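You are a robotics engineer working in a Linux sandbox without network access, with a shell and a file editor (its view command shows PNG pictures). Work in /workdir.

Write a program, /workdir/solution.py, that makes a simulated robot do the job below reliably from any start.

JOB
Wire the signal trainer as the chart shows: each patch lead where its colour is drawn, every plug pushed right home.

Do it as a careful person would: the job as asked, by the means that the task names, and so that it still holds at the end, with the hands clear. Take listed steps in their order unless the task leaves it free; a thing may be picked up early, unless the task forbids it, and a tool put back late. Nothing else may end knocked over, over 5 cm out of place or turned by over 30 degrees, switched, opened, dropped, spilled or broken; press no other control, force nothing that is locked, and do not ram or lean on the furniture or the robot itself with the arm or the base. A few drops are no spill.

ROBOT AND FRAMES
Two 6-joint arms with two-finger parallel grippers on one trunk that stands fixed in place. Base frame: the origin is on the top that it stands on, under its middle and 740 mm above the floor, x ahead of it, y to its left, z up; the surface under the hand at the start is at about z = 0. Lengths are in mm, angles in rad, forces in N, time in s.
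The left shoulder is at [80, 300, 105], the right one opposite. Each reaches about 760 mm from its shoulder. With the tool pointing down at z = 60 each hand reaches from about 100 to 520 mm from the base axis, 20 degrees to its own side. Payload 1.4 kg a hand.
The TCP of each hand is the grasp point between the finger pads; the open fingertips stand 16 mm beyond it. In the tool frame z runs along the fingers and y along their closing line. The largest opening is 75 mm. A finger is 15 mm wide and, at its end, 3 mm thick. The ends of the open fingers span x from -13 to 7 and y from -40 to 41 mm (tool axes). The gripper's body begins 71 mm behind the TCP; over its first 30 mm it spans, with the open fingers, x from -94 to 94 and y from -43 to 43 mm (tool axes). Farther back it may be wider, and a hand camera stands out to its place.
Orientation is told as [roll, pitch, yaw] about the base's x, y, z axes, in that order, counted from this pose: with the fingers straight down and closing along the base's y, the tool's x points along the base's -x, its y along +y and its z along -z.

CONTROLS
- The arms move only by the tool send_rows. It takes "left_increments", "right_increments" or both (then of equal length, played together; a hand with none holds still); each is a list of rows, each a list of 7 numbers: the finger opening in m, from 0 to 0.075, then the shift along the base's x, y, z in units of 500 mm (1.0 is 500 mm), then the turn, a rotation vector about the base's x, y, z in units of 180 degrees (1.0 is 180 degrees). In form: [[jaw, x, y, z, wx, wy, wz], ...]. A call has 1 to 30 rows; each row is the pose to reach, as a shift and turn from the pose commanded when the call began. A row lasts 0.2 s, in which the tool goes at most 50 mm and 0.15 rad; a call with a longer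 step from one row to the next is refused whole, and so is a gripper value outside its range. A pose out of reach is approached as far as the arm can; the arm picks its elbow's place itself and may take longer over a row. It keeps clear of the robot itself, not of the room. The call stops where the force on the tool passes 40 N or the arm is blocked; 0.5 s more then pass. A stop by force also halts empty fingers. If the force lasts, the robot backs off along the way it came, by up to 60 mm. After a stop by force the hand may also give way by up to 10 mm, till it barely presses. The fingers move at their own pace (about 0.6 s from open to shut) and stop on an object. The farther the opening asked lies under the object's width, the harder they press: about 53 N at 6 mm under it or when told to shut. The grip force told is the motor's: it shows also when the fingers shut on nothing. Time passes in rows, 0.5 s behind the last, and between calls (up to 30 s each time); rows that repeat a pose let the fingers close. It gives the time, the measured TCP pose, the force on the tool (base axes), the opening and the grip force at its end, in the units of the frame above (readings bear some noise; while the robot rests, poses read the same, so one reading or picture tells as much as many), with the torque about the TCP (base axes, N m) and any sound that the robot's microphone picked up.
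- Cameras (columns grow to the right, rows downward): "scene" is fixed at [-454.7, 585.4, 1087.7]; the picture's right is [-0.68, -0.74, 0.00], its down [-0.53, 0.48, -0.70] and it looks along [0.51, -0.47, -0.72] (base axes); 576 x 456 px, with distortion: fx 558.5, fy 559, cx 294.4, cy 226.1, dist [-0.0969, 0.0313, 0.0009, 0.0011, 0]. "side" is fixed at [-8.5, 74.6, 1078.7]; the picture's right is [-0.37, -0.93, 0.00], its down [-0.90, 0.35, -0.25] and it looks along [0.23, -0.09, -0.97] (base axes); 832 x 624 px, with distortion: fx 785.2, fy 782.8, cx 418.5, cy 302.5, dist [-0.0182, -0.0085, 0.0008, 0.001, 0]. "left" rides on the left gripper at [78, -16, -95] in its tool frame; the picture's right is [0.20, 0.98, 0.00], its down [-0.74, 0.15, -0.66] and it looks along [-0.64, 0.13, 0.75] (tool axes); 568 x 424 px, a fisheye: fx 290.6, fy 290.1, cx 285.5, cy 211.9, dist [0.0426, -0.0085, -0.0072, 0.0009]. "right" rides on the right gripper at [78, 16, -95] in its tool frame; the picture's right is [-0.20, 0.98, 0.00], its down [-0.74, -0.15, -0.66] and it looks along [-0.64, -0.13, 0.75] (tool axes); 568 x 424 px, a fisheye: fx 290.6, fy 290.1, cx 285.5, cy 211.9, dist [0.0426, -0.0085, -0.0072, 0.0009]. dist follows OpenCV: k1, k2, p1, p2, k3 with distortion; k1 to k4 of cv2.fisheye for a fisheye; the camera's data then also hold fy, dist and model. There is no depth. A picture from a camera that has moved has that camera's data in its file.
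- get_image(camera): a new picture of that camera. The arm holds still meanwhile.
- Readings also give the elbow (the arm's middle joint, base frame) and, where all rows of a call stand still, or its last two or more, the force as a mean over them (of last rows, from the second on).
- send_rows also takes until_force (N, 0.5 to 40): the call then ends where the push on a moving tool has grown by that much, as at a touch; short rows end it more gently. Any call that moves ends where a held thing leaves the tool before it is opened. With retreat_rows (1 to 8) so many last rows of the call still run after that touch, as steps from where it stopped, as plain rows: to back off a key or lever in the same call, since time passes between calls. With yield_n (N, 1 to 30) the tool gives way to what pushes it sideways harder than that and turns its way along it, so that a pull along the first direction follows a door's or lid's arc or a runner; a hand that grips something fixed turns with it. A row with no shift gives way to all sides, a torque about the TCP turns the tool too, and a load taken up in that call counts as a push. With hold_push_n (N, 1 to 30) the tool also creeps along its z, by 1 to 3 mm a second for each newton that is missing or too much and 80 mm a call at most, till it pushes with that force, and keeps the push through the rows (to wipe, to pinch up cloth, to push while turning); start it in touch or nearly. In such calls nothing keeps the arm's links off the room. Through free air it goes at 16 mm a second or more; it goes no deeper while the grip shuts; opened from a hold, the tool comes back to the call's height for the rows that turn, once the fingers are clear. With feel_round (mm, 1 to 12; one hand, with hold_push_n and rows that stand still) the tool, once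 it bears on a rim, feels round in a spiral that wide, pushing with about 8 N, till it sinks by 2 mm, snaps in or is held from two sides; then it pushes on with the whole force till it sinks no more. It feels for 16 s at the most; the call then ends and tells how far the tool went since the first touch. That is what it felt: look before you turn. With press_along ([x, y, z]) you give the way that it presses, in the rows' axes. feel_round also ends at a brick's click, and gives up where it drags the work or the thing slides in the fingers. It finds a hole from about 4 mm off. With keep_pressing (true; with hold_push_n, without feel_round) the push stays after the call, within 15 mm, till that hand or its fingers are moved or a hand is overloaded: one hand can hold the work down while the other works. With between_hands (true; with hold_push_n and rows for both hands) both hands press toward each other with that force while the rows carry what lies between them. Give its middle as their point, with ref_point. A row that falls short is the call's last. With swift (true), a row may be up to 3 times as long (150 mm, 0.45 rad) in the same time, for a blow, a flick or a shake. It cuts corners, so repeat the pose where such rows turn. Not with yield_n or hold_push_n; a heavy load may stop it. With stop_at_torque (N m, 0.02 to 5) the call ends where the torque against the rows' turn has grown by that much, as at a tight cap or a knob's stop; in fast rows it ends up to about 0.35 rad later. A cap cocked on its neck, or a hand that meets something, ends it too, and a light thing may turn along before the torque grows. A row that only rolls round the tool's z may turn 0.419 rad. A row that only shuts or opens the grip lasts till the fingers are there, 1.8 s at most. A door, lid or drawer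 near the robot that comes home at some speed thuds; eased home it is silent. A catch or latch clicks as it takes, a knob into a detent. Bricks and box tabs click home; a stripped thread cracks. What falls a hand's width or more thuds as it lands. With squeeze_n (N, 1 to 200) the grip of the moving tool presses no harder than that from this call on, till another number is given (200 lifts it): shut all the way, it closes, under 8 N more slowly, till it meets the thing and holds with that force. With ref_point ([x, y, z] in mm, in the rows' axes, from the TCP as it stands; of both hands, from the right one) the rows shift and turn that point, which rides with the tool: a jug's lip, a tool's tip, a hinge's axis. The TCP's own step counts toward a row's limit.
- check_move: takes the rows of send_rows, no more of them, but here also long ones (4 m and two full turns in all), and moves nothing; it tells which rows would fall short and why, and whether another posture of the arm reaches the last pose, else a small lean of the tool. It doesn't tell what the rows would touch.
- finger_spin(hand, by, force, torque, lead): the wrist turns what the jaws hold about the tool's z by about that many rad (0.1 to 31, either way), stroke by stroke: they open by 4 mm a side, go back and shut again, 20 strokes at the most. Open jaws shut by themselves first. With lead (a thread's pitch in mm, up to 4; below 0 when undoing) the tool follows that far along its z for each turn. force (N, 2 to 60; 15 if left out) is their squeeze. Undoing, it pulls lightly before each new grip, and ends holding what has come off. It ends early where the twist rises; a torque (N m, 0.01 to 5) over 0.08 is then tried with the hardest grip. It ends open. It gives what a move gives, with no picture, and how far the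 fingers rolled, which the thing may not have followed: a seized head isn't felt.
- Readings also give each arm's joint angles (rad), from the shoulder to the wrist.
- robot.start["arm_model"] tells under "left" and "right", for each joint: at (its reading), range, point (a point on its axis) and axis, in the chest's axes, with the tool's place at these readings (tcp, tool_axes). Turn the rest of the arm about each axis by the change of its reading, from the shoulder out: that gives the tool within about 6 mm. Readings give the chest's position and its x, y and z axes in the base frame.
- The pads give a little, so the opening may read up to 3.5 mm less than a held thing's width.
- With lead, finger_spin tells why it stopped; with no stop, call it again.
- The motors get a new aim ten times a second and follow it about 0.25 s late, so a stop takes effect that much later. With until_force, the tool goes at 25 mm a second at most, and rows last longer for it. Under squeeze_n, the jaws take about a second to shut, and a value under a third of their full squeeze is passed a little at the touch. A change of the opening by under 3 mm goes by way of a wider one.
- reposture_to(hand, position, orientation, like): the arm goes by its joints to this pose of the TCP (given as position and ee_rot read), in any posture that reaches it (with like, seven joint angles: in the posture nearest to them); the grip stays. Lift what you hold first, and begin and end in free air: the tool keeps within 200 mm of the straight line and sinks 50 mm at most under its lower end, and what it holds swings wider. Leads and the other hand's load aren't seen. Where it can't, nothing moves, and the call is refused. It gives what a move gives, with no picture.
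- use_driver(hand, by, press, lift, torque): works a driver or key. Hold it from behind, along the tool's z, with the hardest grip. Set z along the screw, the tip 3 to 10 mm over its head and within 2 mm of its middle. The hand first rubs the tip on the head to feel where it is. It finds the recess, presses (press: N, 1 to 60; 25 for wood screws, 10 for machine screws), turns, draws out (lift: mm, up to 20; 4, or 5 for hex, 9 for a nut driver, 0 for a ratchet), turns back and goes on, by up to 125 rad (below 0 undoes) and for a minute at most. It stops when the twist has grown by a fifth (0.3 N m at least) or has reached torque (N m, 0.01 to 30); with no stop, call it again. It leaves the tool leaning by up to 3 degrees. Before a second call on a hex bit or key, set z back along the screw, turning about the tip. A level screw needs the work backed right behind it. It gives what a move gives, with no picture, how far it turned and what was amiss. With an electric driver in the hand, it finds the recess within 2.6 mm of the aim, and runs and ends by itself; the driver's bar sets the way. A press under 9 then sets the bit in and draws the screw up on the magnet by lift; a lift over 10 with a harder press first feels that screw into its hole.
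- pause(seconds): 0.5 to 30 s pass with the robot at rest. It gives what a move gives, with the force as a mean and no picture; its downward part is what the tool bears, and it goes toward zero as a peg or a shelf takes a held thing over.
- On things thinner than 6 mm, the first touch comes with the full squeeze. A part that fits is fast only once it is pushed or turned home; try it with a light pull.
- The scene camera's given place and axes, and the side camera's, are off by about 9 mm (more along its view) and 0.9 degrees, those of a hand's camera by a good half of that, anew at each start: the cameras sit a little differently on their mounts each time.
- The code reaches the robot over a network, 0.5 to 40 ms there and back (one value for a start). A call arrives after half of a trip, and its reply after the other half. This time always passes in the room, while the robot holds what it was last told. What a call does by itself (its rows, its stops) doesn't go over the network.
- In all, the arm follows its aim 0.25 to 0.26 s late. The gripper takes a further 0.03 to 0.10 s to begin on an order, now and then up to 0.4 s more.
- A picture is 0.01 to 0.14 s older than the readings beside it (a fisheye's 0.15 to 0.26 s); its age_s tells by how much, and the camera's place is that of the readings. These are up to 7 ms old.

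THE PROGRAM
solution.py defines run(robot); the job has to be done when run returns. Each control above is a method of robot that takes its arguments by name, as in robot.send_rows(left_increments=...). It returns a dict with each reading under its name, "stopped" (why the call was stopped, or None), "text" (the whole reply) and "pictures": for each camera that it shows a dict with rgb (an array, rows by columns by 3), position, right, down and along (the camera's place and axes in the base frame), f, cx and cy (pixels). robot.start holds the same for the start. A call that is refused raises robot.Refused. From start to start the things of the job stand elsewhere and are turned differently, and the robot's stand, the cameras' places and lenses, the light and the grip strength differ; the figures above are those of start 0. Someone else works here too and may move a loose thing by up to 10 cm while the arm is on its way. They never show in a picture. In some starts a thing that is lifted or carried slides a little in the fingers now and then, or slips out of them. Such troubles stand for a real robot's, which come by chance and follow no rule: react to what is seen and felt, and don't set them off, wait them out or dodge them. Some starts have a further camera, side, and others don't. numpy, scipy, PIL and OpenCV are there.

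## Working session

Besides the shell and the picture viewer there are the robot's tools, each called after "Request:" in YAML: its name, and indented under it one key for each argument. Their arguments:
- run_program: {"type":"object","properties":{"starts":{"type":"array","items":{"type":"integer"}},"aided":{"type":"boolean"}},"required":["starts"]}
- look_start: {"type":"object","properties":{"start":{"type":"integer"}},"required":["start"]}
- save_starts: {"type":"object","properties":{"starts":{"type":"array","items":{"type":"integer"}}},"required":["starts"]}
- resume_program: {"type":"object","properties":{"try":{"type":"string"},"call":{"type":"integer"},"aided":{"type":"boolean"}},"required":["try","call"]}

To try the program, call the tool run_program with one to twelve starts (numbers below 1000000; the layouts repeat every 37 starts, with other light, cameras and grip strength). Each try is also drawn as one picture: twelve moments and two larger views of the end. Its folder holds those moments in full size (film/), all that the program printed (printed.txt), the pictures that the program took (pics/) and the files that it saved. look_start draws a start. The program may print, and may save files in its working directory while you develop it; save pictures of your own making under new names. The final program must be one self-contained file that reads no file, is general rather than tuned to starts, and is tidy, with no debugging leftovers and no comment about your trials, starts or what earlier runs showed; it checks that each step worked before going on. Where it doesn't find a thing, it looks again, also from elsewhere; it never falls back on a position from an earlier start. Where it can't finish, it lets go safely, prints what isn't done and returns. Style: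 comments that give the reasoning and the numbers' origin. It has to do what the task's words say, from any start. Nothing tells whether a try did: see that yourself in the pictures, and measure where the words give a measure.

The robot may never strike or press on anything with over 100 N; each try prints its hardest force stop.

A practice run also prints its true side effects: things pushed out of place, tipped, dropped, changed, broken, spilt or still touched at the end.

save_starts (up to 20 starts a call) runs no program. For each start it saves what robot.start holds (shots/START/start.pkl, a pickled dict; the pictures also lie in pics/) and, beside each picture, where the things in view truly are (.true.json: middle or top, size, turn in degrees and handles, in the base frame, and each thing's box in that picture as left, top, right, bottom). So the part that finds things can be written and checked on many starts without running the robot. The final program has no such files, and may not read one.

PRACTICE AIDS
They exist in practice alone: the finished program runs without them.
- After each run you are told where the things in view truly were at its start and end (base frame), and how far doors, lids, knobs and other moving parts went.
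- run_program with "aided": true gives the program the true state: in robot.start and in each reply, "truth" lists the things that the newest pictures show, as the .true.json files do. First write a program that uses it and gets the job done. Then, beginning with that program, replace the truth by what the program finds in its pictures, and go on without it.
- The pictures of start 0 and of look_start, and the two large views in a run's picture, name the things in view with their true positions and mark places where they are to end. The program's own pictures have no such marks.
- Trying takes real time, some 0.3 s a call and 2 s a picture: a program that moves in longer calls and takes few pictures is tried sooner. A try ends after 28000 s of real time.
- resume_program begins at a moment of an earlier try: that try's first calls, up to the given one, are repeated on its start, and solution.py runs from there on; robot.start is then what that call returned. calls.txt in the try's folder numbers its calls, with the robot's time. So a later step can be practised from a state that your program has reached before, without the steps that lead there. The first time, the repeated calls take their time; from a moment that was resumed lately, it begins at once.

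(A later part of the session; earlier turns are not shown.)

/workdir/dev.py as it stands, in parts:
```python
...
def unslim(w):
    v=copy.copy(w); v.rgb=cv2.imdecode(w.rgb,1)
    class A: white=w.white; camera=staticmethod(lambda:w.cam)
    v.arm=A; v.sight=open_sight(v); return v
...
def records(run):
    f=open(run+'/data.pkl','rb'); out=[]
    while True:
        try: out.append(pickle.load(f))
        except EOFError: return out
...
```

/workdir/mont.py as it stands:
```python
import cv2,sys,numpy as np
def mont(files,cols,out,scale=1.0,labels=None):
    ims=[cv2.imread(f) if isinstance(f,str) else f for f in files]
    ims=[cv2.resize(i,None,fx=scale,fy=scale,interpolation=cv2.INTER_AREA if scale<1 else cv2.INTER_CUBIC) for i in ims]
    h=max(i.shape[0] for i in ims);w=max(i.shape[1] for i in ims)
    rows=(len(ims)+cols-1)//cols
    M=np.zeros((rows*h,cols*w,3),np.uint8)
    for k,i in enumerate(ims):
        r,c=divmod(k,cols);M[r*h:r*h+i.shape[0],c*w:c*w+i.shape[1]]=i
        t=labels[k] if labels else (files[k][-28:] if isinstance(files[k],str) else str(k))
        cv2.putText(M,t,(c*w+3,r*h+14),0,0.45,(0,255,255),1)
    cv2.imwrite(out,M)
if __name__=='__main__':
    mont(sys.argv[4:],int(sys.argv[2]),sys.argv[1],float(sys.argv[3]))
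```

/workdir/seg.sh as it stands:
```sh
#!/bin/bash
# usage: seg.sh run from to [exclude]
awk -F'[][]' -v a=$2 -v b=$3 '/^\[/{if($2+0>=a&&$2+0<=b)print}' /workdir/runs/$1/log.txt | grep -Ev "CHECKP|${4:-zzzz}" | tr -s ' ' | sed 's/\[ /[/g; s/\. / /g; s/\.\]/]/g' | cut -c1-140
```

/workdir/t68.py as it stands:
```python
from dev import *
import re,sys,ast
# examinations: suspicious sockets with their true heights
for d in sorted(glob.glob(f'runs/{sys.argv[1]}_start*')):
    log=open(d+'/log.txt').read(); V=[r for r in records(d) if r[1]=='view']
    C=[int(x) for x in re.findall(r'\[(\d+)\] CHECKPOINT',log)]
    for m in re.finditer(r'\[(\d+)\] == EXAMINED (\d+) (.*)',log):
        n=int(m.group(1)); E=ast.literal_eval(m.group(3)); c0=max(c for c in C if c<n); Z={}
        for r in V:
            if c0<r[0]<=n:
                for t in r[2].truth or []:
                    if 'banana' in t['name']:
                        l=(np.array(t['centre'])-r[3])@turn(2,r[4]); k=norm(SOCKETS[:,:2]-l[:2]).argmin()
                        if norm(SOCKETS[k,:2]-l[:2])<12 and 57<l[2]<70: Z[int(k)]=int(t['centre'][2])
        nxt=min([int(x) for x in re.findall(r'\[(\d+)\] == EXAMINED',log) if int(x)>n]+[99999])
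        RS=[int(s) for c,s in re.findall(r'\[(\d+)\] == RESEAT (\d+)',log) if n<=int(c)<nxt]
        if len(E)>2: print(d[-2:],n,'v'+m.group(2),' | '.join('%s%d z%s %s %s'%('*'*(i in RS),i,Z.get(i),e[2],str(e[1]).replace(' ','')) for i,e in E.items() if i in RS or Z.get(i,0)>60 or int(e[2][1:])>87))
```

Request:
run_program:
  starts: [44,45,49,51,52,54,57,59,63,114,132,78]
  aided: true

```text
start 44: the program ran to its end; ended at 2511 s after 1684 calls; force stops 0; side effects: none; picture: runs/046_start44/film.png
truly, at the start (base frame, mm): red patch lead middle [142.0, -73.0, 3.0]; red banana plug middle [149.0, -177.0, 6.0], turned -80.0 degrees; red banana plug middle [188.0, -166.0, 6.0], turned -83.0 degrees; green patch lead middle [247.0, -663.0, 3.0]; green banana plug middle [184.0, -581.0, 6.0], turned -54.0 degrees; green banana plug middle [220.0, -563.0, 6.0], turned -63.0 degrees; yellow patch lead middle [305.0, -7.0, 3.0]; yellow banana plug middle [325.0, -108.0, 6.0], turned -52.0 degrees; yellow banana plug middle [362.0, -93.0, 6.0], turned -71.0 degrees; white patch lead middle [380.0, -660.0, 3.0]; white banana plug middle [329.0, -570.0, 6.0], turned -62.0 degrees; white banana plug middle [368.0, -557.0, 6.0], turned -70.0 degrees; blue patch lead middle [408.0, -39.0, 3.0]; blue banana plug middle [421.0, -142.0, 6.0], turned -75.0 degrees; blue banana plug middle [459.0, -129.0, 6.0], turned -67.0 degrees; black patch lead middle [455.0, -632.0, 3.0]
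truly, at the end (base frame, mm): red patch lead middle [347.0, -253.0, 77.0]; red banana plug middle [388.0, -213.0, 60.0], turned -19.0 degrees; red banana plug middle [323.0, -318.0, 60.0], turned -41.0 degrees; green patch lead middle [379.0, -298.0, 73.0]; green banana plug middle [389.0, -283.0, 62.0], turned 3.0 degrees; green banana plug middle [324.0, -356.0, 60.0], turned -126.0 degrees; yellow patch lead middle [360.0, -282.0, 81.0]; yellow banana plug middle [321.0, -223.0, 60.0], turned -51.0 degrees; yellow banana plug middle [390.0, -318.0, 60.0], turned -153.0 degrees; white patch lead middle [346.0, -413.0, 89.0]; white banana plug middle [326.0, -413.0, 60.0], turned -29.0 degrees; white banana plug middle [392.0, -388.0, 60.0], turned -16.0 degrees; blue patch lead middle [351.0, -358.0, 91.0]; blue banana plug middle [322.0, -261.0, 61.0], turned 60.0 degrees; blue banana plug middle [393.0, -423.0, 60.0], turned -3.0 degrees; black patch lead middle [349.0, -414.0, 77.0]

start 45: the program ran to its end; ended at 1378 s after 882 calls; force stops 0; side effects: none; picture: runs/046_start45/film.png
truly, at the start (base frame, mm): red patch lead middle [113.0, -63.0, 3.0]; red banana plug middle [119.0, -167.0, 6.0], turned -81.0 degrees; red banana plug middle [158.0, -157.0, 6.0], turned -83.0 degrees; green patch lead middle [122.0, -591.0, 3.0]; green banana plug middle [113.0, -488.0, 6.0], turned -87.0 degrees; green banana plug middle [153.0, -492.0, 6.0], turned -96.0 degrees; yellow patch lead middle [289.0, -6.0, 3.0]; yellow banana plug middle [274.0, -109.0, 6.0], turned -72.0 degrees; yellow banana plug middle [314.0, -107.0, 6.0], turned -90.0 degrees; white patch lead middle [327.0, -688.0, 4.0]; white banana plug middle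 [283.0, -595.0, 6.0], turned -145.0 degrees; white banana plug middle [322.0, -584.0, 6.0], turned -169.0 degrees; blue patch lead middle [384.0, -41.0, 3.0]; blue banana plug middle [361.0, -141.0, 6.0], turned -94.0 degrees; blue banana plug middle [401.0, -142.0, 6.0], turned -86.0 degrees; black patch lead middle [374.0, -674.0, 3.0]
truly, at the end (base frame, mm): red patch lead middle [379.0, -308.0, 87.0]; red banana plug middle [374.0, -230.0, 60.0], turned 11.0 degrees; red banana plug middle [292.0, -322.0, 60.0], turned 10.0 degrees; green patch lead middle [360.0, -331.0, 72.0]; green banana plug middle [363.0, -299.0, 60.0], turned -44.0 degrees; green banana plug middle [286.0, -359.0, 60.0], turned 160.0 degrees; yellow patch lead middle [367.0, -291.0, 89.0]; yellow banana plug middle [306.0, -228.0, 60.0], turned 20.0 degrees; yellow banana plug middle [357.0, -333.0, 60.0], turned 84.0 degrees; white patch lead middle [345.0, -373.0, 111.0]; white banana plug middle [277.0, -416.0, 60.0], turned 104.0 degrees; white banana plug middle [346.0, -403.0, 60.0], turned 145.0 degrees; blue patch lead middle [314.0, -359.0, 92.0]; blue banana plug middle [300.0, -266.0, 60.0], turned 50.0 degrees; blue banana plug middle [341.0, -438.0, 60.0], turned -14.0 degrees; black patch lead middle [323.0, -432.0, 95.0]
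All leads are plugged in as the chart shows.

start 49: the program ran to its end; ended at 2666 s after 1767 calls; force stops 1, the hardest at 40 N; side effects: none; picture: runs/046_start49/film.png
truly, at the start (base frame, mm): red patch lead middle [242.0, -52.0, 3.0]; red banana plug middle [225.0, -154.0, 6.0], turned -94.0 degrees; red banana plug middle [265.0, -153.0, 6.0], turned -96.0 degrees; green patch lead middle [329.0, -673.0, 3.0]; green banana plug middle [258.0, -599.0, 6.0], turned 1.0 degrees; green banana plug middle [291.0, -576.0, 6.0], turned 13.0 degrees; yellow patch lead middle [312.0, -51.0, 3.0]; yellow banana plug middle [299.0, -153.0, 6.0], turned -71.0 degrees; yellow banana plug middle [339.0, -151.0, 6.0], turned -90.0 degrees; white patch lead middle [367.0, -692.0, 3.0]; white banana plug middle [336.0, -594.0, 6.0], turned 96.0 degrees; white banana plug middle [376.0, -589.0, 6.0], turned -73.0 degrees; blue patch lead middle [449.0, -22.0, 3.0]; blue banana plug middle [424.0, -122.0, 6.0], turned -96.0 degrees; blue banana plug middle [464.0, -124.0, 6.0], turned -88.0 degrees; black patch lead middle [501.0, -615.0, 3.0]
truly, at the end (base frame, mm): red patch lead middle [349.0, -271.0, 121.0]; red banana plug middle [303.0, -331.0, 60.0], turned -148.0 degrees; red banana plug middle [371.0, -229.0, 60.0], turned 13.0 degrees; green patch lead middle [345.0, -363.0, 72.0]; green banana plug middle [370.0, -299.0, 60.0], turned 168.0 degrees; green banana plug middle [302.0, -369.0, 60.0], turned -119.0 degrees; yellow patch lead middle [353.0, -268.0, 126.0]; yellow banana plug middle [303.0, -236.0, 60.0], turned -54.0 degrees; yellow banana plug middle [369.0, -334.0, 60.0], turned -142.0 degrees; white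 patch lead middle [222.0, -449.0, 46.0]; white banana plug middle [161.0, -539.0, 8.0], turned 62.0 degrees; white banana plug middle [301.0, -426.0, 60.0], turned 103.0 degrees; blue patch lead middle [318.0, -370.0, 81.0]; blue banana plug middle [303.0, -275.0, 60.0], turned 72.0 degrees; blue banana plug middle [368.0, -439.0, 60.0], turned -4.0 degrees; black patch lead middle [325.0, -436.0, 81.0]

start 51: the program ran to its end; ended at 1432 s after 919 calls; force stops 0; side effects: none; picture: runs/046_start51/film.png
truly, at the start (base frame, mm): red patch lead middle [248.0, -72.0, 3.0]; red banana plug middle [260.0, -175.0, 6.0], turned -78.0 degrees; red banana plug middle [298.0, -163.0, 6.0], turned -80.0 degrees; green patch lead middle [265.0, -726.0, 3.0]; green banana plug middle [277.0, -624.0, 6.0], turned -98.0 degrees; green banana plug middle [315.0, -636.0, 6.0], turned -107.0 degrees; yellow patch lead middle [394.0, -70.0, 3.0]; yellow banana plug middle [364.0, -169.0, 6.0], turned -80.0 degrees; yellow banana plug middle [403.0, -173.0, 6.0], turned -99.0 degrees; white patch lead middle [384.0, -706.0, 3.0]; white banana plug middle [368.0, -604.0, 6.0], turned -83.0 degrees; white banana plug middle [408.0, -605.0, 6.0], turned -92.0 degrees; blue patch lead middle [498.0, -94.0, 3.0]; blue banana plug middle [464.0, -191.0, 6.0], turned -101.0 degrees; blue banana plug middle [503.0, -197.0, 6.0], turned -93.0 degrees; black patch lead middle [473.0, -725.0, 3.0]
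truly, at the end (base frame, mm): red patch lead middle [329.0, -305.0, 76.0]; red banana plug middle [313.0, -385.0, 60.0], turned -151.0 degrees; red banana plug middle [364.0, -273.0, 60.0], turned 8.0 degrees; green patch lead middle [304.0, -389.0, 92.0]; green banana plug middle [318.0, -423.0, 60.0], turned 146.0 degrees; green banana plug middle [374.0, -343.0, 60.0], turned 176.0 degrees; yellow patch lead middle [358.0, -307.0, 86.0]; yellow banana plug middle [299.0, -291.0, 60.0], turned -47.0 degrees; yellow banana plug middle [379.0, -377.0, 60.0], turned -160.0 degrees; white patch lead middle [355.0, -452.0, 149.0]; white banana plug middle [389.0, -447.0, 60.0], turned 146.0 degrees; white banana plug middle [326.0, -479.0, 60.0], turned 67.0 degrees; blue patch lead middle [377.0, -386.0, 96.0]; blue banana plug middle [304.0, -329.0, 61.0], turned -10.0 degrees; blue banana plug middle [394.0, -481.0, 60.0], turned -123.0 degrees; black patch lead middle [356.0, -538.0, 64.0]
All leads are plugged in as the chart shows.

start 52: the program ran to its end; ended at 1132 s after 752 calls; force stops 0; side effects: none; picture: runs/046_start52/film.png
truly, at the start (base frame, mm): red patch lead middle [140.0, -41.0, 3.0]; red banana plug middle [125.0, -143.0, 6.0], turned -93.0 degrees; red banana plug middle [165.0, -141.0, 6.0], turned -95.0 degrees; green patch lead middle [153.0, -671.0, 3.0]; green banana plug middle [202.0, -580.0, 6.0], turned -120.0 degrees; green banana plug middle [233.0, -605.0, 6.0], turned -129.0 degrees; yellow patch lead middle [314.0, -3.0, 3.0]; yellow banana plug middle [284.0, -102.0, 6.0], turned -80.0 degrees; yellow banana plug middle [324.0, -107.0, 6.0], turned -99.0 degrees; white patch lead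 middle [313.0, -626.0, 3.0]; white banana plug middle [295.0, -527.0, 6.0], turned -85.0 degrees; white banana plug middle [335.0, -524.0, 6.0], turned -89.0 degrees; blue patch lead middle [387.0, -29.0, 3.0]; blue banana plug middle [366.0, -130.0, 6.0], turned -94.0 degrees; blue banana plug middle [406.0, -130.0, 6.0], turned -86.0 degrees; black patch lead middle [350.0, -707.0, 3.0]
truly, at the end (base frame, mm): red patch lead middle [292.0, -296.0, 121.0]; red banana plug middle [221.0, -316.0, 60.0], turned -154.0 degrees; red banana plug middle [297.0, -219.0, 60.0], turned 14.0 degrees; green patch lead middle [269.0, -372.0, 93.0]; green banana plug middle [218.0, -354.0, 60.0], turned 142.0 degrees; green banana plug middle [291.0, -288.0, 60.0], turned 6.0 degrees; yellow patch lead middle [292.0, -246.0, 84.0]; yellow banana plug middle [229.0, -221.0, 60.0], turned -48.0 degrees; yellow banana plug middle [288.0, -323.0, 60.0], turned -172.0 degrees; white patch lead middle [223.0, -367.0, 128.0]; white banana plug middle [282.0, -393.0, 60.0], turned 98.0 degrees; white banana plug middle [213.0, -411.0, 60.0], turned -92.0 degrees; blue patch lead middle [236.0, -360.0, 93.0]; blue banana plug middle [226.0, -259.0, 60.0], turned 73.0 degrees; blue banana plug middle [279.0, -428.0, 60.0], turned -11.0 degrees; black patch lead middle [212.0, -412.0, 85.0]
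All leads are plugged in as the chart shows.

start 54: the program ran to its end; ended at 2058 s after 1366 calls; force stops 0; side effects: none; picture: runs/046_start54/film.png
truly, at the start (base frame, mm): red patch lead middle [288.0, -74.0, 3.0]; red banana plug middle [302.0, -177.0, 6.0], turned -76.0 degrees; red banana plug middle [340.0, -164.0, 6.0], turned -78.0 degrees; green patch lead middle [220.0, -688.0, 3.0]; green banana plug middle [254.0, -590.0, 6.0], turned -110.0 degrees; green banana plug middle [288.0, -610.0, 6.0], turned -119.0 degrees; yellow patch lead middle [425.0, -86.0, 3.0]; yellow banana plug middle [396.0, -185.0, 6.0], turned -80.0 degrees; yellow banana plug middle [436.0, -189.0, 6.0], turned -98.0 degrees; white patch lead middle [397.0, -753.0, 3.0]; white banana plug middle [362.0, -655.0, 6.0], turned -72.0 degrees; white banana plug middle [401.0, -650.0, 6.0], turned -81.0 degrees; blue patch lead middle [520.0, -107.0, 3.0]; blue banana plug middle [479.0, -202.0, 6.0], turned -106.0 degrees; blue banana plug middle [518.0, -210.0, 6.0], turned -97.0 degrees; black patch lead middle [495.0, -748.0, 3.0]
truly, at the end (base frame, mm): red patch lead middle [422.0, -310.0, 83.0]; red banana plug middle [377.0, -380.0, 60.0], turned -157.0 degrees; red banana plug middle [446.0, -278.0, 60.0], turned 4.0 degrees; green patch lead middle [426.0, -360.0, 85.0]; green banana plug middle [376.0, -418.0, 60.0], turned 153.0 degrees; green banana plug middle [445.0, -348.0, 60.0], turned -180.0 degrees; yellow patch lead middle [379.0, -354.0, 78.0]; yellow banana plug middle [379.0, -284.0, 60.0], turned -59.0 degrees; yellow banana plug middle [444.0, -383.0, 60.0], turned -160.0 degrees; white patch lead middle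 [432.0, -512.0, 81.0]; white banana plug middle [374.0, -475.0, 60.0], turned 123.0 degrees; white banana plug middle [442.0, -453.0, 60.0], turned -33.0 degrees; blue patch lead middle [436.0, -418.0, 84.0]; blue banana plug middle [378.0, -323.0, 60.0], turned 50.0 degrees; blue banana plug middle [441.0, -488.0, 60.0], turned 103.0 degrees; black patch lead middle [393.0, -478.0, 76.0]
All leads are plugged in as the chart shows.

start 57: the program ran to its end; ended at 1652 s after 1113 calls; force stops 0; side effects: none; picture: runs/046_start57/film.png
truly, at the start (base frame, mm): red patch lead middle [264.0, -166.0, 3.0]; red banana plug middle [245.0, -268.0, 6.0], turned -95.0 degrees; red banana plug middle [285.0, -268.0, 6.0], turned -97.0 degrees; green patch lead middle [172.0, -594.0, 3.0]; green banana plug middle [161.0, -491.0, 6.0], turned -86.0 degrees; green banana plug middle [201.0, -495.0, 6.0], turned -95.0 degrees; yellow patch lead middle [417.0, -32.0, 3.0]; yellow banana plug middle [382.0, -129.0, 6.0], turned -84.0 degrees; yellow banana plug middle [421.0, -136.0, 6.0], turned -102.0 degrees; white patch lead middle [342.0, -649.0, 3.0]; white banana plug middle [365.0, -548.0, 6.0], turned -105.0 degrees; white banana plug middle [401.0, -564.0, 6.0], turned -114.0 degrees; blue patch lead middle [495.0, -24.0, 3.0]; blue banana plug middle [467.0, -123.0, 6.0], turned -98.0 degrees; blue banana plug middle [507.0, -126.0, 6.0], turned -90.0 degrees; black patch lead middle [512.0, -691.0, 3.0]
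truly, at the end (base frame, mm): red patch lead middle [428.0, -263.0, 84.0]; red banana plug middle [390.0, -316.0, 60.0], turned 95.0 degrees; red banana plug middle [465.0, -218.0, 60.0], turned 20.0 degrees; green patch lead middle [449.0, -308.0, 78.0]; green banana plug middle [460.0, -287.0, 60.0], turned 1.0 degrees; green banana plug middle [387.0, -353.0, 60.0], turned -137.0 degrees; yellow patch lead middle [466.0, -271.0, 76.0]; yellow banana plug middle [457.0, -322.0, 60.0], turned -171.0 degrees; yellow banana plug middle [398.0, -221.0, 60.0], turned 18.0 degrees; white patch lead middle [412.0, -444.0, 141.0]; white banana plug middle [383.0, -410.0, 60.0], turned 101.0 degrees; white banana plug middle [451.0, -392.0, 60.0], turned 67.0 degrees; blue patch lead middle [404.0, -354.0, 85.0]; blue banana plug middle [395.0, -259.0, 60.0], turned 49.0 degrees; blue banana plug middle [449.0, -427.0, 60.0], turned -8.0 degrees; black patch lead middle [405.0, -497.0, 63.0]
All leads are plugged in as the chart shows.

start 59: the program ran to its end; ended at 1708 s after 1085 calls; force stops 0; side effects: none; picture: runs/046_start59/film.png
truly, at the start (base frame, mm): red patch lead middle [301.0, 289.0, 3.0]; red banana plug middle [249.0, 199.0, 6.0], turned -115.0 degrees; red banana plug middle [286.0, 186.0, 6.0], turned -117.0 degrees; green patch lead middle [253.0, -357.0, 3.0]; green banana plug middle [236.0, -255.0, 6.0], turned -83.0 degrees; green banana plug middle [276.0, -257.0, 6.0], turned -92.0 degrees; yellow patch lead middle [446.0, 174.0, 4.0]; yellow banana plug middle [422.0, 74.0, 6.0], turned -76.0 degrees; yellow banana plug middle [462.0, 74.0, 6.0], turned -91.0 degrees; white patch lead middle [354.0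, -380.0, 4.0]; white banana plug middle [321.0, -279.0, 6.0], turned -128.0 degrees; white banana plug middle [355.0, -281.0, 6.0], turned 142.0 degrees; blue patch lead middle [534.0, 264.0, 3.0]; blue banana plug middle [461.0, 191.0, 6.0], turned -127.0 degrees; blue banana plug middle [494.0, 169.0, 6.0], turned -119.0 degrees; black patch lead middle [403.0, -368.0, 4.0]
truly, at the end (base frame, mm): red patch lead middle [270.0, 16.0, 76.0]; red banana plug middle [260.0, -38.0, 60.0], turned -159.0 degrees; red banana plug middle [313.0, 74.0, 60.0], turned 142.0 degrees; green patch lead middle [334.0, -44.0, 111.0]; green banana plug middle [322.0, 4.0, 60.0], turned -35.0 degrees; green banana plug middle [265.0, -76.0, 60.0], turned 8.0 degrees; yellow patch lead middle [258.0, -4.0, 80.0]; yellow banana plug middle [327.0, -30.0, 60.0], turned 115.0 degrees; yellow banana plug middle [247.0, 56.0, 60.0], turned -47.0 degrees; white patch lead middle [285.0, -71.0, 108.0]; white banana plug middle [273.0, -132.0, 60.0], turned -110.0 degrees; white banana plug middle [336.0, -100.0, 60.0], turned 116.0 degrees; blue patch lead middle [303.0, -57.0, 93.0]; blue banana plug middle [253.0, 18.0, 60.0], turned -24.0 degrees; blue banana plug middle [341.0, -134.0, 60.0], turned 61.0 degrees; black patch lead middle [283.0, -193.0, 74.0]
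All leads are plugged in as the chart shows.

start 63: the program ran to its end; ended at 2556 s after 1796 calls; force stops 0; side effects: none; picture: runs/046_start63/film.png
truly, at the start (base frame, mm): red patch lead middle [235.0, -23.0, 3.0]; red banana plug middle [204.0, -122.0, 6.0], turned -102.0 degrees; red banana plug middle [244.0, -127.0, 6.0], turned -104.0 degrees; green patch lead middle [197.0, -677.0, 3.0]; green banana plug middle [221.0, -576.0, 6.0], turned -105.0 degrees; green banana plug middle [257.0, -593.0, 6.0], turned -114.0 degrees; yellow patch lead middle [311.0, -35.0, 3.0]; yellow banana plug middle [301.0, -138.0, 6.0], turned -69.0 degrees; yellow banana plug middle [340.0, -135.0, 6.0], turned -88.0 degrees; white patch lead middle [357.0, -667.0, 3.0]; white banana plug middle [343.0, -564.0, 6.0], turned -84.0 degrees; white banana plug middle [383.0, -567.0, 6.0], turned -93.0 degrees; blue patch lead middle [431.0, -49.0, 3.0]; blue banana plug middle [395.0, -146.0, 6.0], turned -103.0 degrees; blue banana plug middle [434.0, -152.0, 6.0], turned -95.0 degrees; black patch lead middle [457.0, -578.0, 3.0]
truly, at the end (base frame, mm): red patch lead middle [305.0, -263.0, 79.0]; red banana plug middle [274.0, -337.0, 60.0], turned -151.0 degrees; red banana plug middle [344.0, -235.0, 60.0], turned 15.0 degrees; green patch lead middle [334.0, -279.0, 100.0]; green banana plug middle [285.0, -378.0, 69.0], turned 112.0 degrees; green banana plug middle [330.0, -197.0, 56.0], turned 82.0 degrees; yellow patch lead middle [318.0, -246.0, 85.0]; yellow banana plug middle [278.0, -241.0, 60.0], turned 20.0 degrees; yellow banana plug middle [341.0, -340.0, 60.0], turned 90.0 degrees; white patch lead middle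 [296.0, -476.0, 112.0]; white banana plug middle [271.0, -432.0, 60.0], turned 78.0 degrees; white banana plug middle [339.0, -410.0, 60.0], turned -27.0 degrees; blue patch lead middle [289.0, -398.0, 72.0]; blue banana plug middle [309.0, -367.0, 66.0], turned 73.0 degrees; blue banana plug middle [338.0, -445.0, 61.0], turned -10.0 degrees; black patch lead middle [309.0, -451.0, 77.0]

start 114: the program ran to its end; ended at 1407 s after 932 calls; force stops 0; side effects: none; picture: runs/046_start114/film.png
truly, at the start (base frame, mm): red patch lead middle [169.0, -90.0, 3.0]; red banana plug middle [130.0, -186.0, 6.0], turned -107.0 degrees; red banana plug middle [169.0, -194.0, 6.0], turned -109.0 degrees; green patch lead middle [144.0, -611.0, 3.0]; green banana plug middle [88.0, -524.0, 6.0], turned -59.0 degrees; green banana plug middle [125.0, -509.0, 6.0], turned -68.0 degrees; yellow patch lead middle [287.0, -18.0, 3.0]; yellow banana plug middle [257.0, -117.0, 6.0], turned -80.0 degrees; yellow banana plug middle [297.0, -121.0, 6.0], turned -99.0 degrees; white patch lead middle [263.0, -662.0, 3.0]; white banana plug middle [257.0, -558.0, 6.0], turned -89.0 degrees; white banana plug middle [297.0, -564.0, 6.0], turned -98.0 degrees; blue patch lead middle [368.0, -24.0, 3.0]; blue banana plug middle [338.0, -123.0, 6.0], turned -99.0 degrees; blue banana plug middle [378.0, -127.0, 6.0], turned -91.0 degrees; black patch lead middle [424.0, -678.0, 3.0]
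truly, at the end (base frame, mm): red patch lead middle [368.0, -291.0, 91.0]; red banana plug middle [365.0, -235.0, 60.0], turned -75.0 degrees; red banana plug middle [301.0, -341.0, 60.0], turned -47.0 degrees; green patch lead middle [360.0, -325.0, 77.0]; green banana plug middle [367.0, -305.0, 60.0], turned 1.0 degrees; green banana plug middle [302.0, -379.0, 60.0], turned 156.0 degrees; yellow patch lead middle [344.0, -336.0, 89.0]; yellow banana plug middle [368.0, -341.0, 60.0], turned -87.0 degrees; yellow banana plug middle [298.0, -246.0, 60.0], turned -51.0 degrees; white patch lead middle [374.0, -390.0, 81.0]; white banana plug middle [370.0, -410.0, 60.0], turned -61.0 degrees; white banana plug middle [304.0, -436.0, 60.0], turned 122.0 degrees; blue patch lead middle [333.0, -383.0, 96.0]; blue banana plug middle [299.0, -284.0, 60.0], turned 66.0 degrees; blue banana plug middle [372.0, -445.0, 60.0], turned -14.0 degrees; black patch lead middle [352.0, -517.0, 68.0]
All leads are plugged in as the chart shows.

start 132: the program ran to its end; ended at 1878 s after 1215 calls; force stops 0; side effects: none; picture: runs/046_start132/film.png
truly, at the start (base frame, mm): red patch lead middle [170.0, 234.0, 3.0]; red banana plug middle [97.0, 161.0, 6.0], turned -130.0 degrees; red banana plug middle [130.0, 139.0, 6.0], turned -132.0 degrees; green patch lead middle [186.0, -322.0, 3.0]; green banana plug middle [144.0, -227.0, 6.0], turned -68.0 degrees; green banana plug middle [183.0, -219.0, 6.0], turned -77.0 degrees; yellow patch lead middle [273.0, 334.0, 3.0]; yellow banana plug middle [266.0, 231.0, 6.0], turned -67.0 degrees; yellow banana plug middle [306.0, 236.0, 6.0], turned -86.0 degrees; white patch lead middle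 [337.0, -338.0, 3.0]; white banana plug middle [292.0, -241.0, 6.0], turned -79.0 degrees; white banana plug middle [330.0, -239.0, 6.0], turned 80.0 degrees; blue patch lead middle [354.0, 338.0, 3.0]; blue banana plug middle [387.0, 240.0, 6.0], turned -64.0 degrees; blue banana plug middle [421.0, 260.0, 6.0], turned -56.0 degrees; black patch lead middle [383.0, -304.0, 4.0]
truly, at the end (base frame, mm): red patch lead middle [241.0, 89.0, 76.0]; red banana plug middle [268.0, 18.0, 60.0], turned 95.0 degrees; red banana plug middle [310.0, 133.0, 60.0], turned 149.0 degrees; green patch lead middle [275.0, 40.0, 79.0]; green banana plug middle [325.0, 64.0, 60.0], turned -97.0 degrees; green banana plug middle [275.0, -20.0, 60.0], turned 26.0 degrees; yellow patch lead middle [276.0, 35.0, 81.0]; yellow banana plug middle [247.0, 110.0, 60.0], turned -164.0 degrees; yellow banana plug middle [333.0, 30.0, 60.0], turned 112.0 degrees; white patch lead middle [341.0, -64.0, 74.0]; white banana plug middle [288.0, -75.0, 60.0], turned 3.0 degrees; white banana plug middle [348.0, -38.0, 60.0], turned -169.0 degrees; blue patch lead middle [334.0, 37.0, 78.0]; blue banana plug middle [255.0, 73.0, 60.0], turned 1.0 degrees; blue banana plug middle [355.0, -72.0, 60.0], turned 75.0 degrees; black patch lead middle [314.0, -131.0, 74.0]
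All leads are plugged in as the chart shows.

start 78: the program ran to its end; ended at 2592 s after 1714 calls; force stops 1, the hardest at 46 N; side effects: none; picture: runs/046_start78/film.png
truly, at the start (base frame, mm): red patch lead middle [109.0, -56.0, 3.0]; red banana plug middle [105.0, -159.0, 6.0], turned -87.0 degrees; red banana plug middle [144.0, -153.0, 6.0], turned -89.0 degrees; green patch lead middle [137.0, -552.0, 3.0]; green banana plug middle [78.0, -468.0, 6.0], turned -56.0 degrees; green banana plug middle [114.0, -452.0, 6.0], turned -65.0 degrees; yellow patch lead middle [318.0, 46.0, 3.0]; yellow banana plug middle [277.0, -49.0, 6.0], turned -87.0 degrees; yellow banana plug middle [316.0, -58.0, 6.0], turned -106.0 degrees; white patch lead middle [329.0, -615.0, 3.0]; white banana plug middle [265.0, -534.0, 6.0], turned -54.0 degrees; white banana plug middle [301.0, -516.0, 6.0], turned -63.0 degrees; blue patch lead middle [418.0, 31.0, 3.0]; blue banana plug middle [364.0, -57.0, 6.0], turned -113.0 degrees; blue banana plug middle [402.0, -71.0, 6.0], turned -105.0 degrees; black patch lead middle [401.0, -637.0, 3.0]
truly, at the end (base frame, mm): red patch lead middle [298.0, -232.0, 96.0]; red banana plug middle [314.0, -179.0, 60.0], turned -162.0 degrees; red banana plug middle [247.0, -283.0, 60.0], turned -31.0 degrees; green patch lead middle [302.0, -259.0, 78.0]; green banana plug middle [314.0, -249.0, 60.0], turned 14.0 degrees; green banana plug middle [247.0, -321.0, 60.0], turned 149.0 degrees; yellow patch lead middle [319.0, -201.0, 79.0]; yellow banana plug middle [247.0, -188.0, 60.0], turned 17.0 degrees; yellow banana plug middle [314.0, -284.0, 60.0], turned 158.0 degrees; white patch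 lead middle [160.0, -503.0, 25.0]; white banana plug middle [118.0, -515.0, 8.0], turned 179.0 degrees; white banana plug middle [200.0, -484.0, 6.0], turned -40.0 degrees; blue patch lead middle [263.0, -320.0, 82.0]; blue banana plug middle [247.0, -226.0, 60.0], turned 68.0 degrees; blue banana plug middle [315.0, -389.0, 60.0], turned -2.0 degrees; black patch lead middle [276.0, -397.0, 76.0]
```

```bash
cd /workdir && python3 sm.py 046 44 49 63 78 | cut -c1-2600 | head -60
```

```text
44: gre11R@26✓ gre2R@78. st.✓ yel8R@183✓ yel3R@234.✓ red10R@299✓ red0R@352 !slip red0R@390 !grip red0R@422✓ blu9R@480✓ blu6R@545✓ bla7R@603✓ bla13R@658✓ whi12R@706✓ !noget REHANG white EXAM@797 POP✓ whi5R@858. st. st. st. !nogo EXAM@1047 WRING black 7 rig whi5R@1075 !grip REHANG white EXAM@1128 POP !slip whi12R@1182.✓ MV@1245 whi5R@1276 !grip MV@1313 whi5R@1329✓ EXAM@1475 RESEAT 2 POP st✓ RESEAT 3 POP st.✓ RESEAT 9 POP st.✓ PROUD blue 9 POP st. st..✓ PROUD blue 9 POP st✓ CAP 12
49: gre11R@29.✓ gre2R@114 gre2R@121. FORCE@175✓ PROUD green 2 POP st. st. st.✓ PROUD green 2 POP !nogo EXAM@294 !lost REHANG green EXAM@402 POP✓ gre2R@466. st. st. st. !nogo EXAM@650 REHANG green EXAM@661 POP✓ gre2R@721✓ yel8R@772.✓ yel3R@825✓ red0R@891.✓ red10R@945.✓ blu9R@1006✓ blu6R@1054✓ bla7R@1113✓ bla13R@1170.✓ whi5R@1230 !nowall SNAG@1309 MV@1315 whi5R@1337 whi12R@1355.✓ !lost REHANG white EXAM@1543 POP✓ whi5R@1602... st.... st.... st !nogo CAP 11
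63: gre11R@29✓ gre2R@88 !grip gre2R@154 !grip MV@192 gre2R@209 !grip REHANG green EXAM@259 POP✓ gre2R@315✓ yel8R@378✓ yel3R@427✓ red0R@475✓ red10R@521✓ blu9R@570✓ blu6R@621✓ bla7R@680.✓ bla13R@770. st✓ whi12R@853.✓ PROUD white 12 POP st✓ whi5R@939✓ EXAM@1080 RESEAT 11 POP st✓ RESEAT 9 POP st✓ EXAM@1164 WRING blue 9 righ RESEAT 11 POP POP st. !slip !lost REHANG green EXAM@1324 POP SNAG@1341 !heldup gre2R@1432... st.... st.... st !nogo !lost !lost CAP 10
78: gre11R@28✓ gre2R@78..✓ PROUD green 2 POP st✓ yel8R@180✓ yel3R@225..✓ red10R@304.✓ MV@369 red0R@386 red0R@395.✓ blu9R@472✓ blu6R@524✓ bla7R@582.✓ MV@639 MV@664 !noget REHANG black EXAM@745 POP.✓ bla13R@827.✓ whi12R@888✓ !lost REHANG white EXAM@1058 POP SNAG@1076 !? whi5R@1107 MV@1112 whi5R@1128 !grip whi5R@1183 !grip whi12R@1216 !? whi12R@1265 whi12R@1277 !? whi12R@1320 whi12R@1326✓ !lost REHANG white EXAM@1500 POP FORCE@1528 SNAG@1528 !? whi12R@1550... st.... st.... st !nogo CAP 10
{'slip': 3, 'grip': 8, 'noget': 2, 'nogo': 6, 'lost': 7, 'nowall': 1, 'heldup': 1, '?': 4}
```

```bash
cd /workdir && python3 sm.py 046 45 51 52 54 57 59 114 132 | cut -c1-1200; python3 t68.py 046 | cut -c1-260 | head -70
```

```text
45: gre11R@26✓ gre2R@73✓ yel8R@121✓ MV@172 yel3R@186.✓ red10R@250.✓ red0R@312... st✓ blu9R@395✓ blu6R@439✓ bla7R@497✓ bla13R@546✓ whi12R@600.✓ MV@673 !missed whi5R@700 !slip whi5R@738✓ EXAM@842 RESEAT 3 POP st✓ EXAM@880 DONE 12 t 1374.6
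51: gre11R@28✓ MV@86 gre2R@109✓ yel8R@170✓ yel3R@219✓ red0R@269... st✓ red10R@352✓ blu9R@404.✓ PROUD blue 9 POP st✓ blu6R@483✓ bla7R@538... st.✓ bla13R@640✓ whi12R@692 !grip whi12R@726✓ MV@781 whi5R@797✓ EXAM@917 DONE 12 t 1429.4
52: gre11R@29✓ gre2R@84.✓ yel8R@139✓ yel3R@187... st✓ red0R@264✓ red10R@311✓ blu9R@362✓ MV@417 blu6R@433✓ bla7R@489✓ bla13R@539✓ whi5R@597✓ whi12R@642.✓ EXAM@750 DONE 12 t 1128.8
54: gre11R@28✓ gre2R@83 !nowall MV@114 gre2R@134. st✓ yel8R@216✓ MV@264 yel3R@278✓ red0R@324✓ red10R@378✓ blu9R@432✓ blu6R@484✓ MV@534 bla13R@550✓ bla7R@595... st.... st✓ MV@717 whi12R@732✓ whi5R@782.✓ EXAM@931 RESEAT 5 POP st✓ EXAM@981 WRING blue 6 righ RESEAT 5 POP st✓ EXAM@1047 WRING blue 6 righ RESEAT 5 POP st✓ EXAM@1111 WRING blue 6 righ RESEAT 5 POP st✓ EXAM@1176 WRING blue 6 righ RESEAT 5 SNAG@1197 !heldup EXAM@1299 WRING blue 6 righ RESEAT 5 POP st✓ EXAM@1362 DONE 12 t 2053.1
57: gre11R@27.✓ gre2R@92✓ yel8R@158✓ yel3R@204✓ red10R@253 !grip red10R@294✓ MV@340 MV@351 !noget REHANG red EXAM@410 POP✓ red0R@470✓ blu9R@530✓ blu6R@582✓ bla7R@639.✓ !noget REHANG black EXAM@752 POP.✓ bla13R@820 !down MV@844 bla13R@861✓ whi12R@907✓ whi5R@954✓ EXAM@1067 RESEAT 3 POP st✓ EXAM@1110 DONE 12 t 1647.1
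59: gre11R@49.✓ MV@125 !noway MV@150 !noway MV@182 gre2L@222.✓ red0L@291.✓ red10L@344✓ yel3L@396✓ yel8L@445 !slip yel8R@496✓ blu9L@555✓ MV@613 blu6L@630... st✓ bla7R@737✓ bla13R@786✓ whi12R@835✓ MV@882 whi5R@899✓ EXAM@1030 RESEAT 8 POP st.✓ EXAM@1079 DONE 12 t 1699.5
114: gre11R@27✓ gre2R@74✓ yel8R@127✓ yel3R@176.✓ red10R@238✓ red0R@298✓ blu9R@342✓ blu6R@391✓ bla7R@448✓ !noget REHANG black EXAM@526 POP.✓ bla13R@593.✓ whi12R@651✓ whi5R@708 SNAG@722 !heldup MV@744 whi5R@760✓ EXAM@882 RESEAT 3 POP st.✓ EXAM@930 DONE 12 t 1402.5
132: gre11R@50✓ gre2R@97✓ red0L@157✓ red10L@207✓ yel8L@270✓ yel3L@315✓ blu9L@365.✓ PROUD blue 9 POP st..✓ PROUD blue 9 POP st✓ blu6L@483 !grip blu6L@539.✓ bla7R@611✓ MV@664 bla13R@683✓ MV@741 whi12R@754✓ !noget REHANG white EXAM@833 POP✓ whi5R@896 !grip whi5R@943✓ EXAM@1104 RESEAT 10 POP st.✓ PROUD red 10 POP st.. st✓ EXAM@1210 DONE 12 t 1869.7
{'missed': 1, 'slip': 2, 'grip': 4, 'nowall': 1, 'heldup': 2, 'noget': 4, 'down': 1, 'noway': 2}
14 882 v19 *3 z60 g91 []
32 1104 v19 *10 z63 g91 [1.75,2.25,2.25,1.0,2.25,2.0,2.0,2.5]
44 1475 v20 *2 z62 g85 [1.5,2.25,1.25,2.75] | *3 z60 y77 [4.0] | 10 z60 y94 [0.25,0.75] | *9 z62 r94 [1.25,2.0,1.5,3.75,1.75,1.75,1.25,3.5,0.75]
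45 842 v17 *3 zNone g85 [1.5,3.0,1.5]
51 917 v19 8 z60 r89 [0.5,0.0,-1.0,1.25,0.25,0.25,0.25,0.5] | 9 z61 r64 [0.75,1.25,0.5,0.75,0.5,0.5,0.5,1.25]
52 750 v14 
54 931 v20 *5 z63 b91 [4.0,3.25,3.75,3.75,3.75,3.0]
54 1299 v21 3 z60 g89 [0.5] | *5 z62 b95 [3.5,1.25,3.25,3.75,-1.0]
57 1067 v17 *3 z60 r89 []
59 1030 v18 *8 z63 r77 [3.25,2.5,2.0,2.75,1.75,2.75]
63 1080 v24 *11 z60 b97 [2.0,0.5,1.75,1.25,1.25,1.0,0.25,0.75,5.25,0.25] | 6 z61 b50 [1.25,1.5,1.25,2.25,1.0,2.25,1.25] | *9 z63 r95 [1.75,1.75,2.25,1.75,4.0,1.75,1.25,2.0,1.5,1.25]
```

```bash
cd /workdir && ./seg.sh 046_start63 1076 1345 "plugs|travel|stroke|rises" | cut -c1-200 | head -150
```

```text
[1080] == EXAMINED 24 {2: (10, [], 'g50'), 11: (9, [2.0, 0.5, 1.75, 1.25, 1.25, 1.0, 0.25, 0.75, 5.25, 0.25], 'b97'), 3: (10, [0.75], 'y50')
[1080] == RESEAT 11
[1083] sight 11 tip-hole [-3 0.6 59.1] mouth-kin [0.4 0 -0.2]
[1084] about it [-1.3 1.4 -0.2] [-0.8 -1.2 4.8]
[1085] gripped it 11.0
[1086] pull 6.0 14.94 [-0.8 0.3 -9.6]
[1087] pull 10.0 14.44 [-1 -0.6 -13.2]
[1088] heard pop
[1088] pull 14.0 -3.32 [-1.4 -1 -4.2]
[1088] == STIR 26
[1096] peck 0.18 [0.1 -0.4 -5.6] [-5.1 -0.1 1.2]
[1097] press 10 [-0.6 -0.1 -9.8] [1.4 -0.5 11.7] 
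[1098] press 12 [-0.8 -0.3 -10.5] [0.4 0 15.4] 
[1099] press 14 [-0.9 -0.3 -11.5] [-1.5 -2.2 17.8] 
[1100] press 16 [-1 -0.2 -12 ] [0.7 -0.9 19.4] 
[1101] press 18 [-1.3 -0.2 -13 ] [0.3 0.1 21.3] 
[1102] press 20 [-2.3 0.1 -14.9] [0.1 -1.1 23.6] 
[1104] STUCK (np.float64(64.0), 5)
[1108] sway 2.08
[1111] press 12 [-2.2 -0.2 -14.5] [0 0.2 14.5] 
[1112] heard snap
[1112] press 14 [-2 0 -16.6] [0.1 0.3 17.3] snap
[1113] press 16 [-2 0.1 -16.9] [-0.7 -0.9 20.5] snap
[1115] HOME grip [1.5 0.3 16.6] 12 side 4 tip err [0.9 -2.3 -1.1]
[1117] == SEATED green 11
[1119] == RESEAT 9
[1124] sight 9 tip-hole [0 -1.3 61.2] mouth-kin [0.8 1.2 0.2]
[1125] about it [0.5 0.6 -1.7] [0.2 -1.4 3.7]
[1126] gripped it 11.2
[1127] pull 6.0 14.3 [0.1 -0.3 -8.9]
[1128] heard pop
[1128] pull 10.0 -1.59 [-0.4 -1 -2.6]
[1128] == STIR 26
[1138] peck 0.19 [0.5 0.2 -6.6] [-3.9 -0.3 -1.4]
[1139] press 10 [-0.5 -0.1 -12.3] [0.9 -3.2 9.2] 
[1140] press 12 [-0.8 -0.3 -14 ] [-0.5 -1.4 13.6] 
[1141] press 14 [-1.2 -0.2 -15.2] [0.1 0 17.5] 
[1142] press 16 [-1.1 -0.5 -16.9] [0.8 -2.3 18.6] 
[1143] press 18 [-1.7 -0.5 -18.8] [-0.3 -1.9 19.2] 
[1144] heard snap
[1144] press 20 [-3.1 -1 -21.2] [1 -1.2 22.9] snap
[1146] HOME grip [3.8 2.3 12.2] 19 side -4 tip err [0.5 -0.4 1.1]
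[1148] == SEATED blue 9
[1164] == EXAMINED 4 {11: (9, [1.5, 0.5, 1.25], 'b91'), 9: (10, [1.25, 1.0, 1.75], 'r50')}
[1164] == WRING blue 9 right 120.0 side 156.47 21.0
[1169] sight 9 tip-hole [-1.9 -2 62.1] mouth-kin [0.9 0.1 -0.2]
[1170] about it [-0.8 1.8 0.5] [-1.1 -1.1 6.3]
[1171] gripped it 11.5
[1172] swing [-0 -1.1 0.1] [6 10 21 22 20 21] [2.1 2.3 6.2] 11.3
[1173] swing [0.2 -0.5 -0.2] [8 7 17 16 21 31] [0.7 2.7 5.1] 11.3
[1174] swing [1 -0.9 -0.2] [2 20 18 14 15 35] [-3.5 1.4 9 ] 11.3
[1175] swing [1.6 -0.6 0.1] [3 11 5 11 15 31] [-5.6 2.3 1.2] 11.3
[1176] swing [1.7 -0.5 -0.2] [1 11 6 13 7 28] [-4.4 2.1 1.7] 11.3
[1177] swing [1.7 0.2 0.1] [4 12 6 14 10 36] [-4.4 1.3 1.9] 11.3
[1178] swing [2 0.5 -0.1] [3 1 3 6 5 27] [-4.8 2.5 1.6] 11.3
[1179] swing [1.6 1.1 -0.3] [4 0 3 4 18 29] [-5.4 1.2 2 ] 11.2
[1180] press 14 [-0.1 1 -18.8] [-2.5 0.2 19.2] 
[1183] == RESEAT 11
[1184] heard pop
[1188] sight 11 tip-hole [0.8 1.2 62.3] mouth-kin [0.4 -0.9 0.1]
[1189] about it [-1.5 -1.1 0.1] [1.4 1.9 4.8]
[1190] gripped it 11.2
[1191] pull 6.0 14.82 [-2.1 0.7 -10.6]
[1192] pull 10.0 12.93 [-1.3 -1.4 -12.3]
[1193] heard pop
[1193] pull 14.0 -10.17 [0.9 0 -3.1]
[1193] == STIR 26
[1205] peck 3.69 [6 -0.6 3.7] [1 2.1 3.7]
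[1206] press 10 [6.4 0.4 3.4] [3.6 -0.3 13.5] 
[1207] pull 0.0 0.1 [-1.2 0.5 -13.1]
[1208] pull 4.0 -1.01 [-0.8 0.4 -15.2]
[1209] pull 8.0 -1.3 [-1.6 1.1 -19.2]
[1210] pull 12.0 -1.6 [-2.4 1.3 -22.7]
[1211] SETBACK the plug slipped from the fingers
[1213] outside
[1219] trainer [0.7 0.7 0.3] [0]
[1222] plans right P 10.3/18.1
[1234] plans
[1238] plans
[1294] SETBACK no loose green plug was found
[1296] outside
[1303] trainer [0.9 0.4 0.2] [0]
[1303] == REHANG green
[1324] == EXAMINED 6 {2: (10, [], 'r50'), 11: (0, [], 'g50')}
[1329] sight 2 tip-hole [0.1 -2.3 62.4] mouth-kin [1 0.6 -0.8]
[1330] about it [3 1.5 -2.9] [-1 -1.8 3.9]
[1331] about it [0.5 1.2 -3.3] [5 -2.3 2.1]
[1332] about it [-0.2 0.7 -1.7] [1.7 -0.8 -3.2]
[1333] gripped it 11.5
[1334] pull 6.0 15.06 [-0.8 -0.5 -7 ]
[1335] pull 10.0 12.78 [-1 1 -13.6]
[1336] heard pop
[1336] pull 14.0 -15.7 [-0.7 1.1 -3.1]
[1341] == SNAG 3 6 [8 8 31 72 -6 -11] tcp [32 41 342] F [-1.4 -2.1 -8.7]
[1343] outside
[1344] SETBACK the right arm was held up on its way
```

```bash
cd /workdir && ./seg.sh 046_start63 1179 1213 "plugs" | cut -c1-200 | head -50; cat pw.py | head -30; cat px.py | head -30; cat t72.py
```

```text
[1179] swing [1.6 1.1 -0.3] [4 0 3 4 18 29] [-5.4 1.2 2 ] 11.2
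[1180] press 14 [-0.1 1 -18.8] [-2.5 0.2 19.2] 
[1183] == RESEAT 11
[1183] travel right way 165 0 to [-67.9 -17.4 121.2]
[1184] heard pop
[1188] sight 11 tip-hole [0.8 1.2 62.3] mouth-kin [0.4 -0.9 0.1]
[1189] about it [-1.5 -1.1 0.1] [1.4 1.9 4.8]
[1190] gripped it 11.2
[1191] pull 6.0 14.82 [-2.1 0.7 -10.6]
[1192] pull 10.0 12.93 [-1.3 -1.4 -12.3]
[1193] heard pop
[1193] pull 14.0 -10.17 [0.9 0 -3.1]
[1193] == STIR 26
[1194] stroke [-5.6 -25.4 0 ] end [9.1 -0.2 3 ] [5.9 -1.9 -1 ]
[1195] stroke [5.6 25.4 0 ] end [10.2 0.3 3.2] [5.9 0.3 2.1]
[1196] stroke [25.4 -5.6 0 ] end [11.5 -0.5 3.6] [6.9 0.9 3.3]
[1197] stroke [-22.5 5 0 ] end [11.3 0.1 3.5] [-4.1 0.4 -1.4]
[1205] peck 3.69 [6 -0.6 3.7] [1 2.1 3.7]
[1206] press 10 [6.4 0.4 3.4] [3.6 -0.3 13.5] 
[1207] pull 0.0 0.1 [-1.2 0.5 -13.1]
[1208] pull 4.0 -1.01 [-0.8 0.4 -15.2]
[1209] pull 8.0 -1.3 [-1.6 1.1 -19.2]
[1210] pull 12.0 -1.6 [-2.4 1.3 -22.7]
[1211] SETBACK the plug slipped from the fingers
[1213] outside
from dev import *
import sys
# usage: pw.py run cols start:call,call  : raw crop and box of the held plug
ims=[];L=[]
for a in sys.argv[3:]:
    s,ns=a.split(':'); d=f'runs/{sys.argv[1]}_start{s}'; R=records(d)
    for n in map(int,ns.split(',')):
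        v=unslim([r for r in R if r[1]=='view' and r[0]==n][0][2]); g=[r for r in R if r[1]=='held' and r[0]==n][0][4]
        lens=v.at(*v.arm.camera()); m,A=held_plug(g); im,o=crop(lens,lens.project(m+A[:,0]*12),3,48)
        im=np.clip((im-40.)*1.4,0,255).astype(np.uint8)
        for p in [(TIP,0,0),(13,6,6),(13,-6,6),(13,6,-6),(13,-6,-6)]: cv2.circle(im,tuple(np.round((lens.project(m+A@np.array(p,float))-o+.5)*3-.5).astype(int).tolist()),2,(255,0,255),-1)
        ims.append(im[...,::-1].copy()); L.append(f'{s}:{n}')
mont(ims,int(sys.argv[2]),'v/a.png',1,labels=L)
from dev import *
import sys
# usage: px.py run cols start:from:to:socket:n  : the n views (spread by direction) about a socket
ims=[];L=[]
for a in sys.argv[3:]:
    s,f,t,k,n=map(int,a.split(':')); C=[]
    for r in records(f'runs/{sys.argv[1]}_start{s}'):
        if r[1]=='view' and f<=r[0]<=t:
            v=unslim(r[2]).within(r[3],turn(2,r[4])); uv=v.project(SOCKETS[k]+10*UP)
            if sample(v.sight,uv[None])[0] and norm(v.t-SOCKETS[k])<300: C.append((r[0],v,uv))
    ch=C[:1]
    while len(ch)<min(n,len(C)): ch.append(max(C,key=lambda c:min(norm(unit(c[1].t-SOCKETS[k])-unit(o[1].t-SOCKETS[k])) for o in ch)))
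    for c,v,uv in ch:
        rr=int(290*60/norm(v.t-SOCKETS[k])); ims.append(cv2.resize(crop(v,uv,1,rr)[0][...,::-1].copy(),(290,290),interpolation=cv2.INTER_CUBIC)); L.append(f'{s}:{c}')
mont(ims,int(sys.argv[2]),'v/a.png',1,labels=L)
from dev import *
import sys
run,s,cols=sys.argv[1],sys.argv[2],int(sys.argv[3]); P=np.array(eval(sys.argv[4]),float); a,b=int(sys.argv[5]),int(sys.argv[6]); N=int(sys.argv[7])
ims=[];L=[]
for r in records(f'runs/{run}_start{s}'):
    if r[1]=='view' and a<=r[0]<=b:
        v=unslim(r[2]); w=P@turn(2,r[4]).T+r[3]; uv=v.project(w)
        if sample(v.sight,uv[None])[0]>.5:
            d=norm(v.t-w); R=int(np.clip(290*60/d,30,110))
            ims.append((d,r[0],cv2.resize(crop(v,uv,1,R)[0],(280,280),interpolation=cv2.INTER_CUBIC)[...,::-1]))
ims=sorted(sorted(ims,key=lambda x:x[0])[:N],key=lambda x:x[1])
mont([i[2] for i in ims],cols,'v/a.png',1,labels=[str(i[1]) for i in ims])
```

```bash
cd /workdir && cat po.py; cat > pf.py <<'E'
from dev import *
import sys
# usage: pf.py run cols start:call,call : whole hand views
ims=[];L=[]
for a in sys.argv[3:]:
    s,ns=a.split(':'); R={r[0]:r for r in records(f'runs/{sys.argv[1]}_start{s}') if r[1]=='view'}
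    for n in map(int,ns.split(',')):
        k=min(R,key=lambda k:abs(k-n)); ims.append(unslim(R[k][2]).rgb[...,::-1].copy()); L.append(f'{s}:{k}')
mont(ims,int(sys.argv[2]),'v/a.png',1,labels=L)
E
python3 pf.py 046 3 63:1164,1169,1188,1219,1329,1324
```

```text
from dev import *
import sys,re
# usage: po.py run cols start:call ...  the outside pictures (side, scene) taken next after a call, about the hand
ims=[];L=[]
for a in sys.argv[3:]:
    s,n=a.split(':'); d=f'runs/{sys.argv[1]}_start{s}'
    calls=[int(m.group(1)) for m in re.finditer(r'\[(\d+)\] outside',open(d+'/log.txt').read())]
    k=[i for i,c in enumerate(calls) if c>=int(n)][0]
    r=[r for r in records(d) if r[1]=='view' and r[0]<=calls[k]][-1]
    for cam in('side','scene'):
        F=sorted(glob.glob(f'{d}/pics/*_{cam}.png'),key=lambda f:int(f.split('/')[-1].split('_')[0]))[1:]
        if not F: continue
        j=json.load(open(F[k][:-3]+'json')); j['rgb']=cv2.imread(F[k]); v=View(j); R=150 if cam=='side' else 100
        ims.append(cv2.resize(crop(v,v.project(r[2].t*[1,1,.6]),1,R)[0],(350,350),interpolation=cv2.INTER_CUBIC)); L.append(f'{s}:{calls[k]}')
mont(ims,int(sys.argv[2]),'v/a.png',1,labels=L)
```

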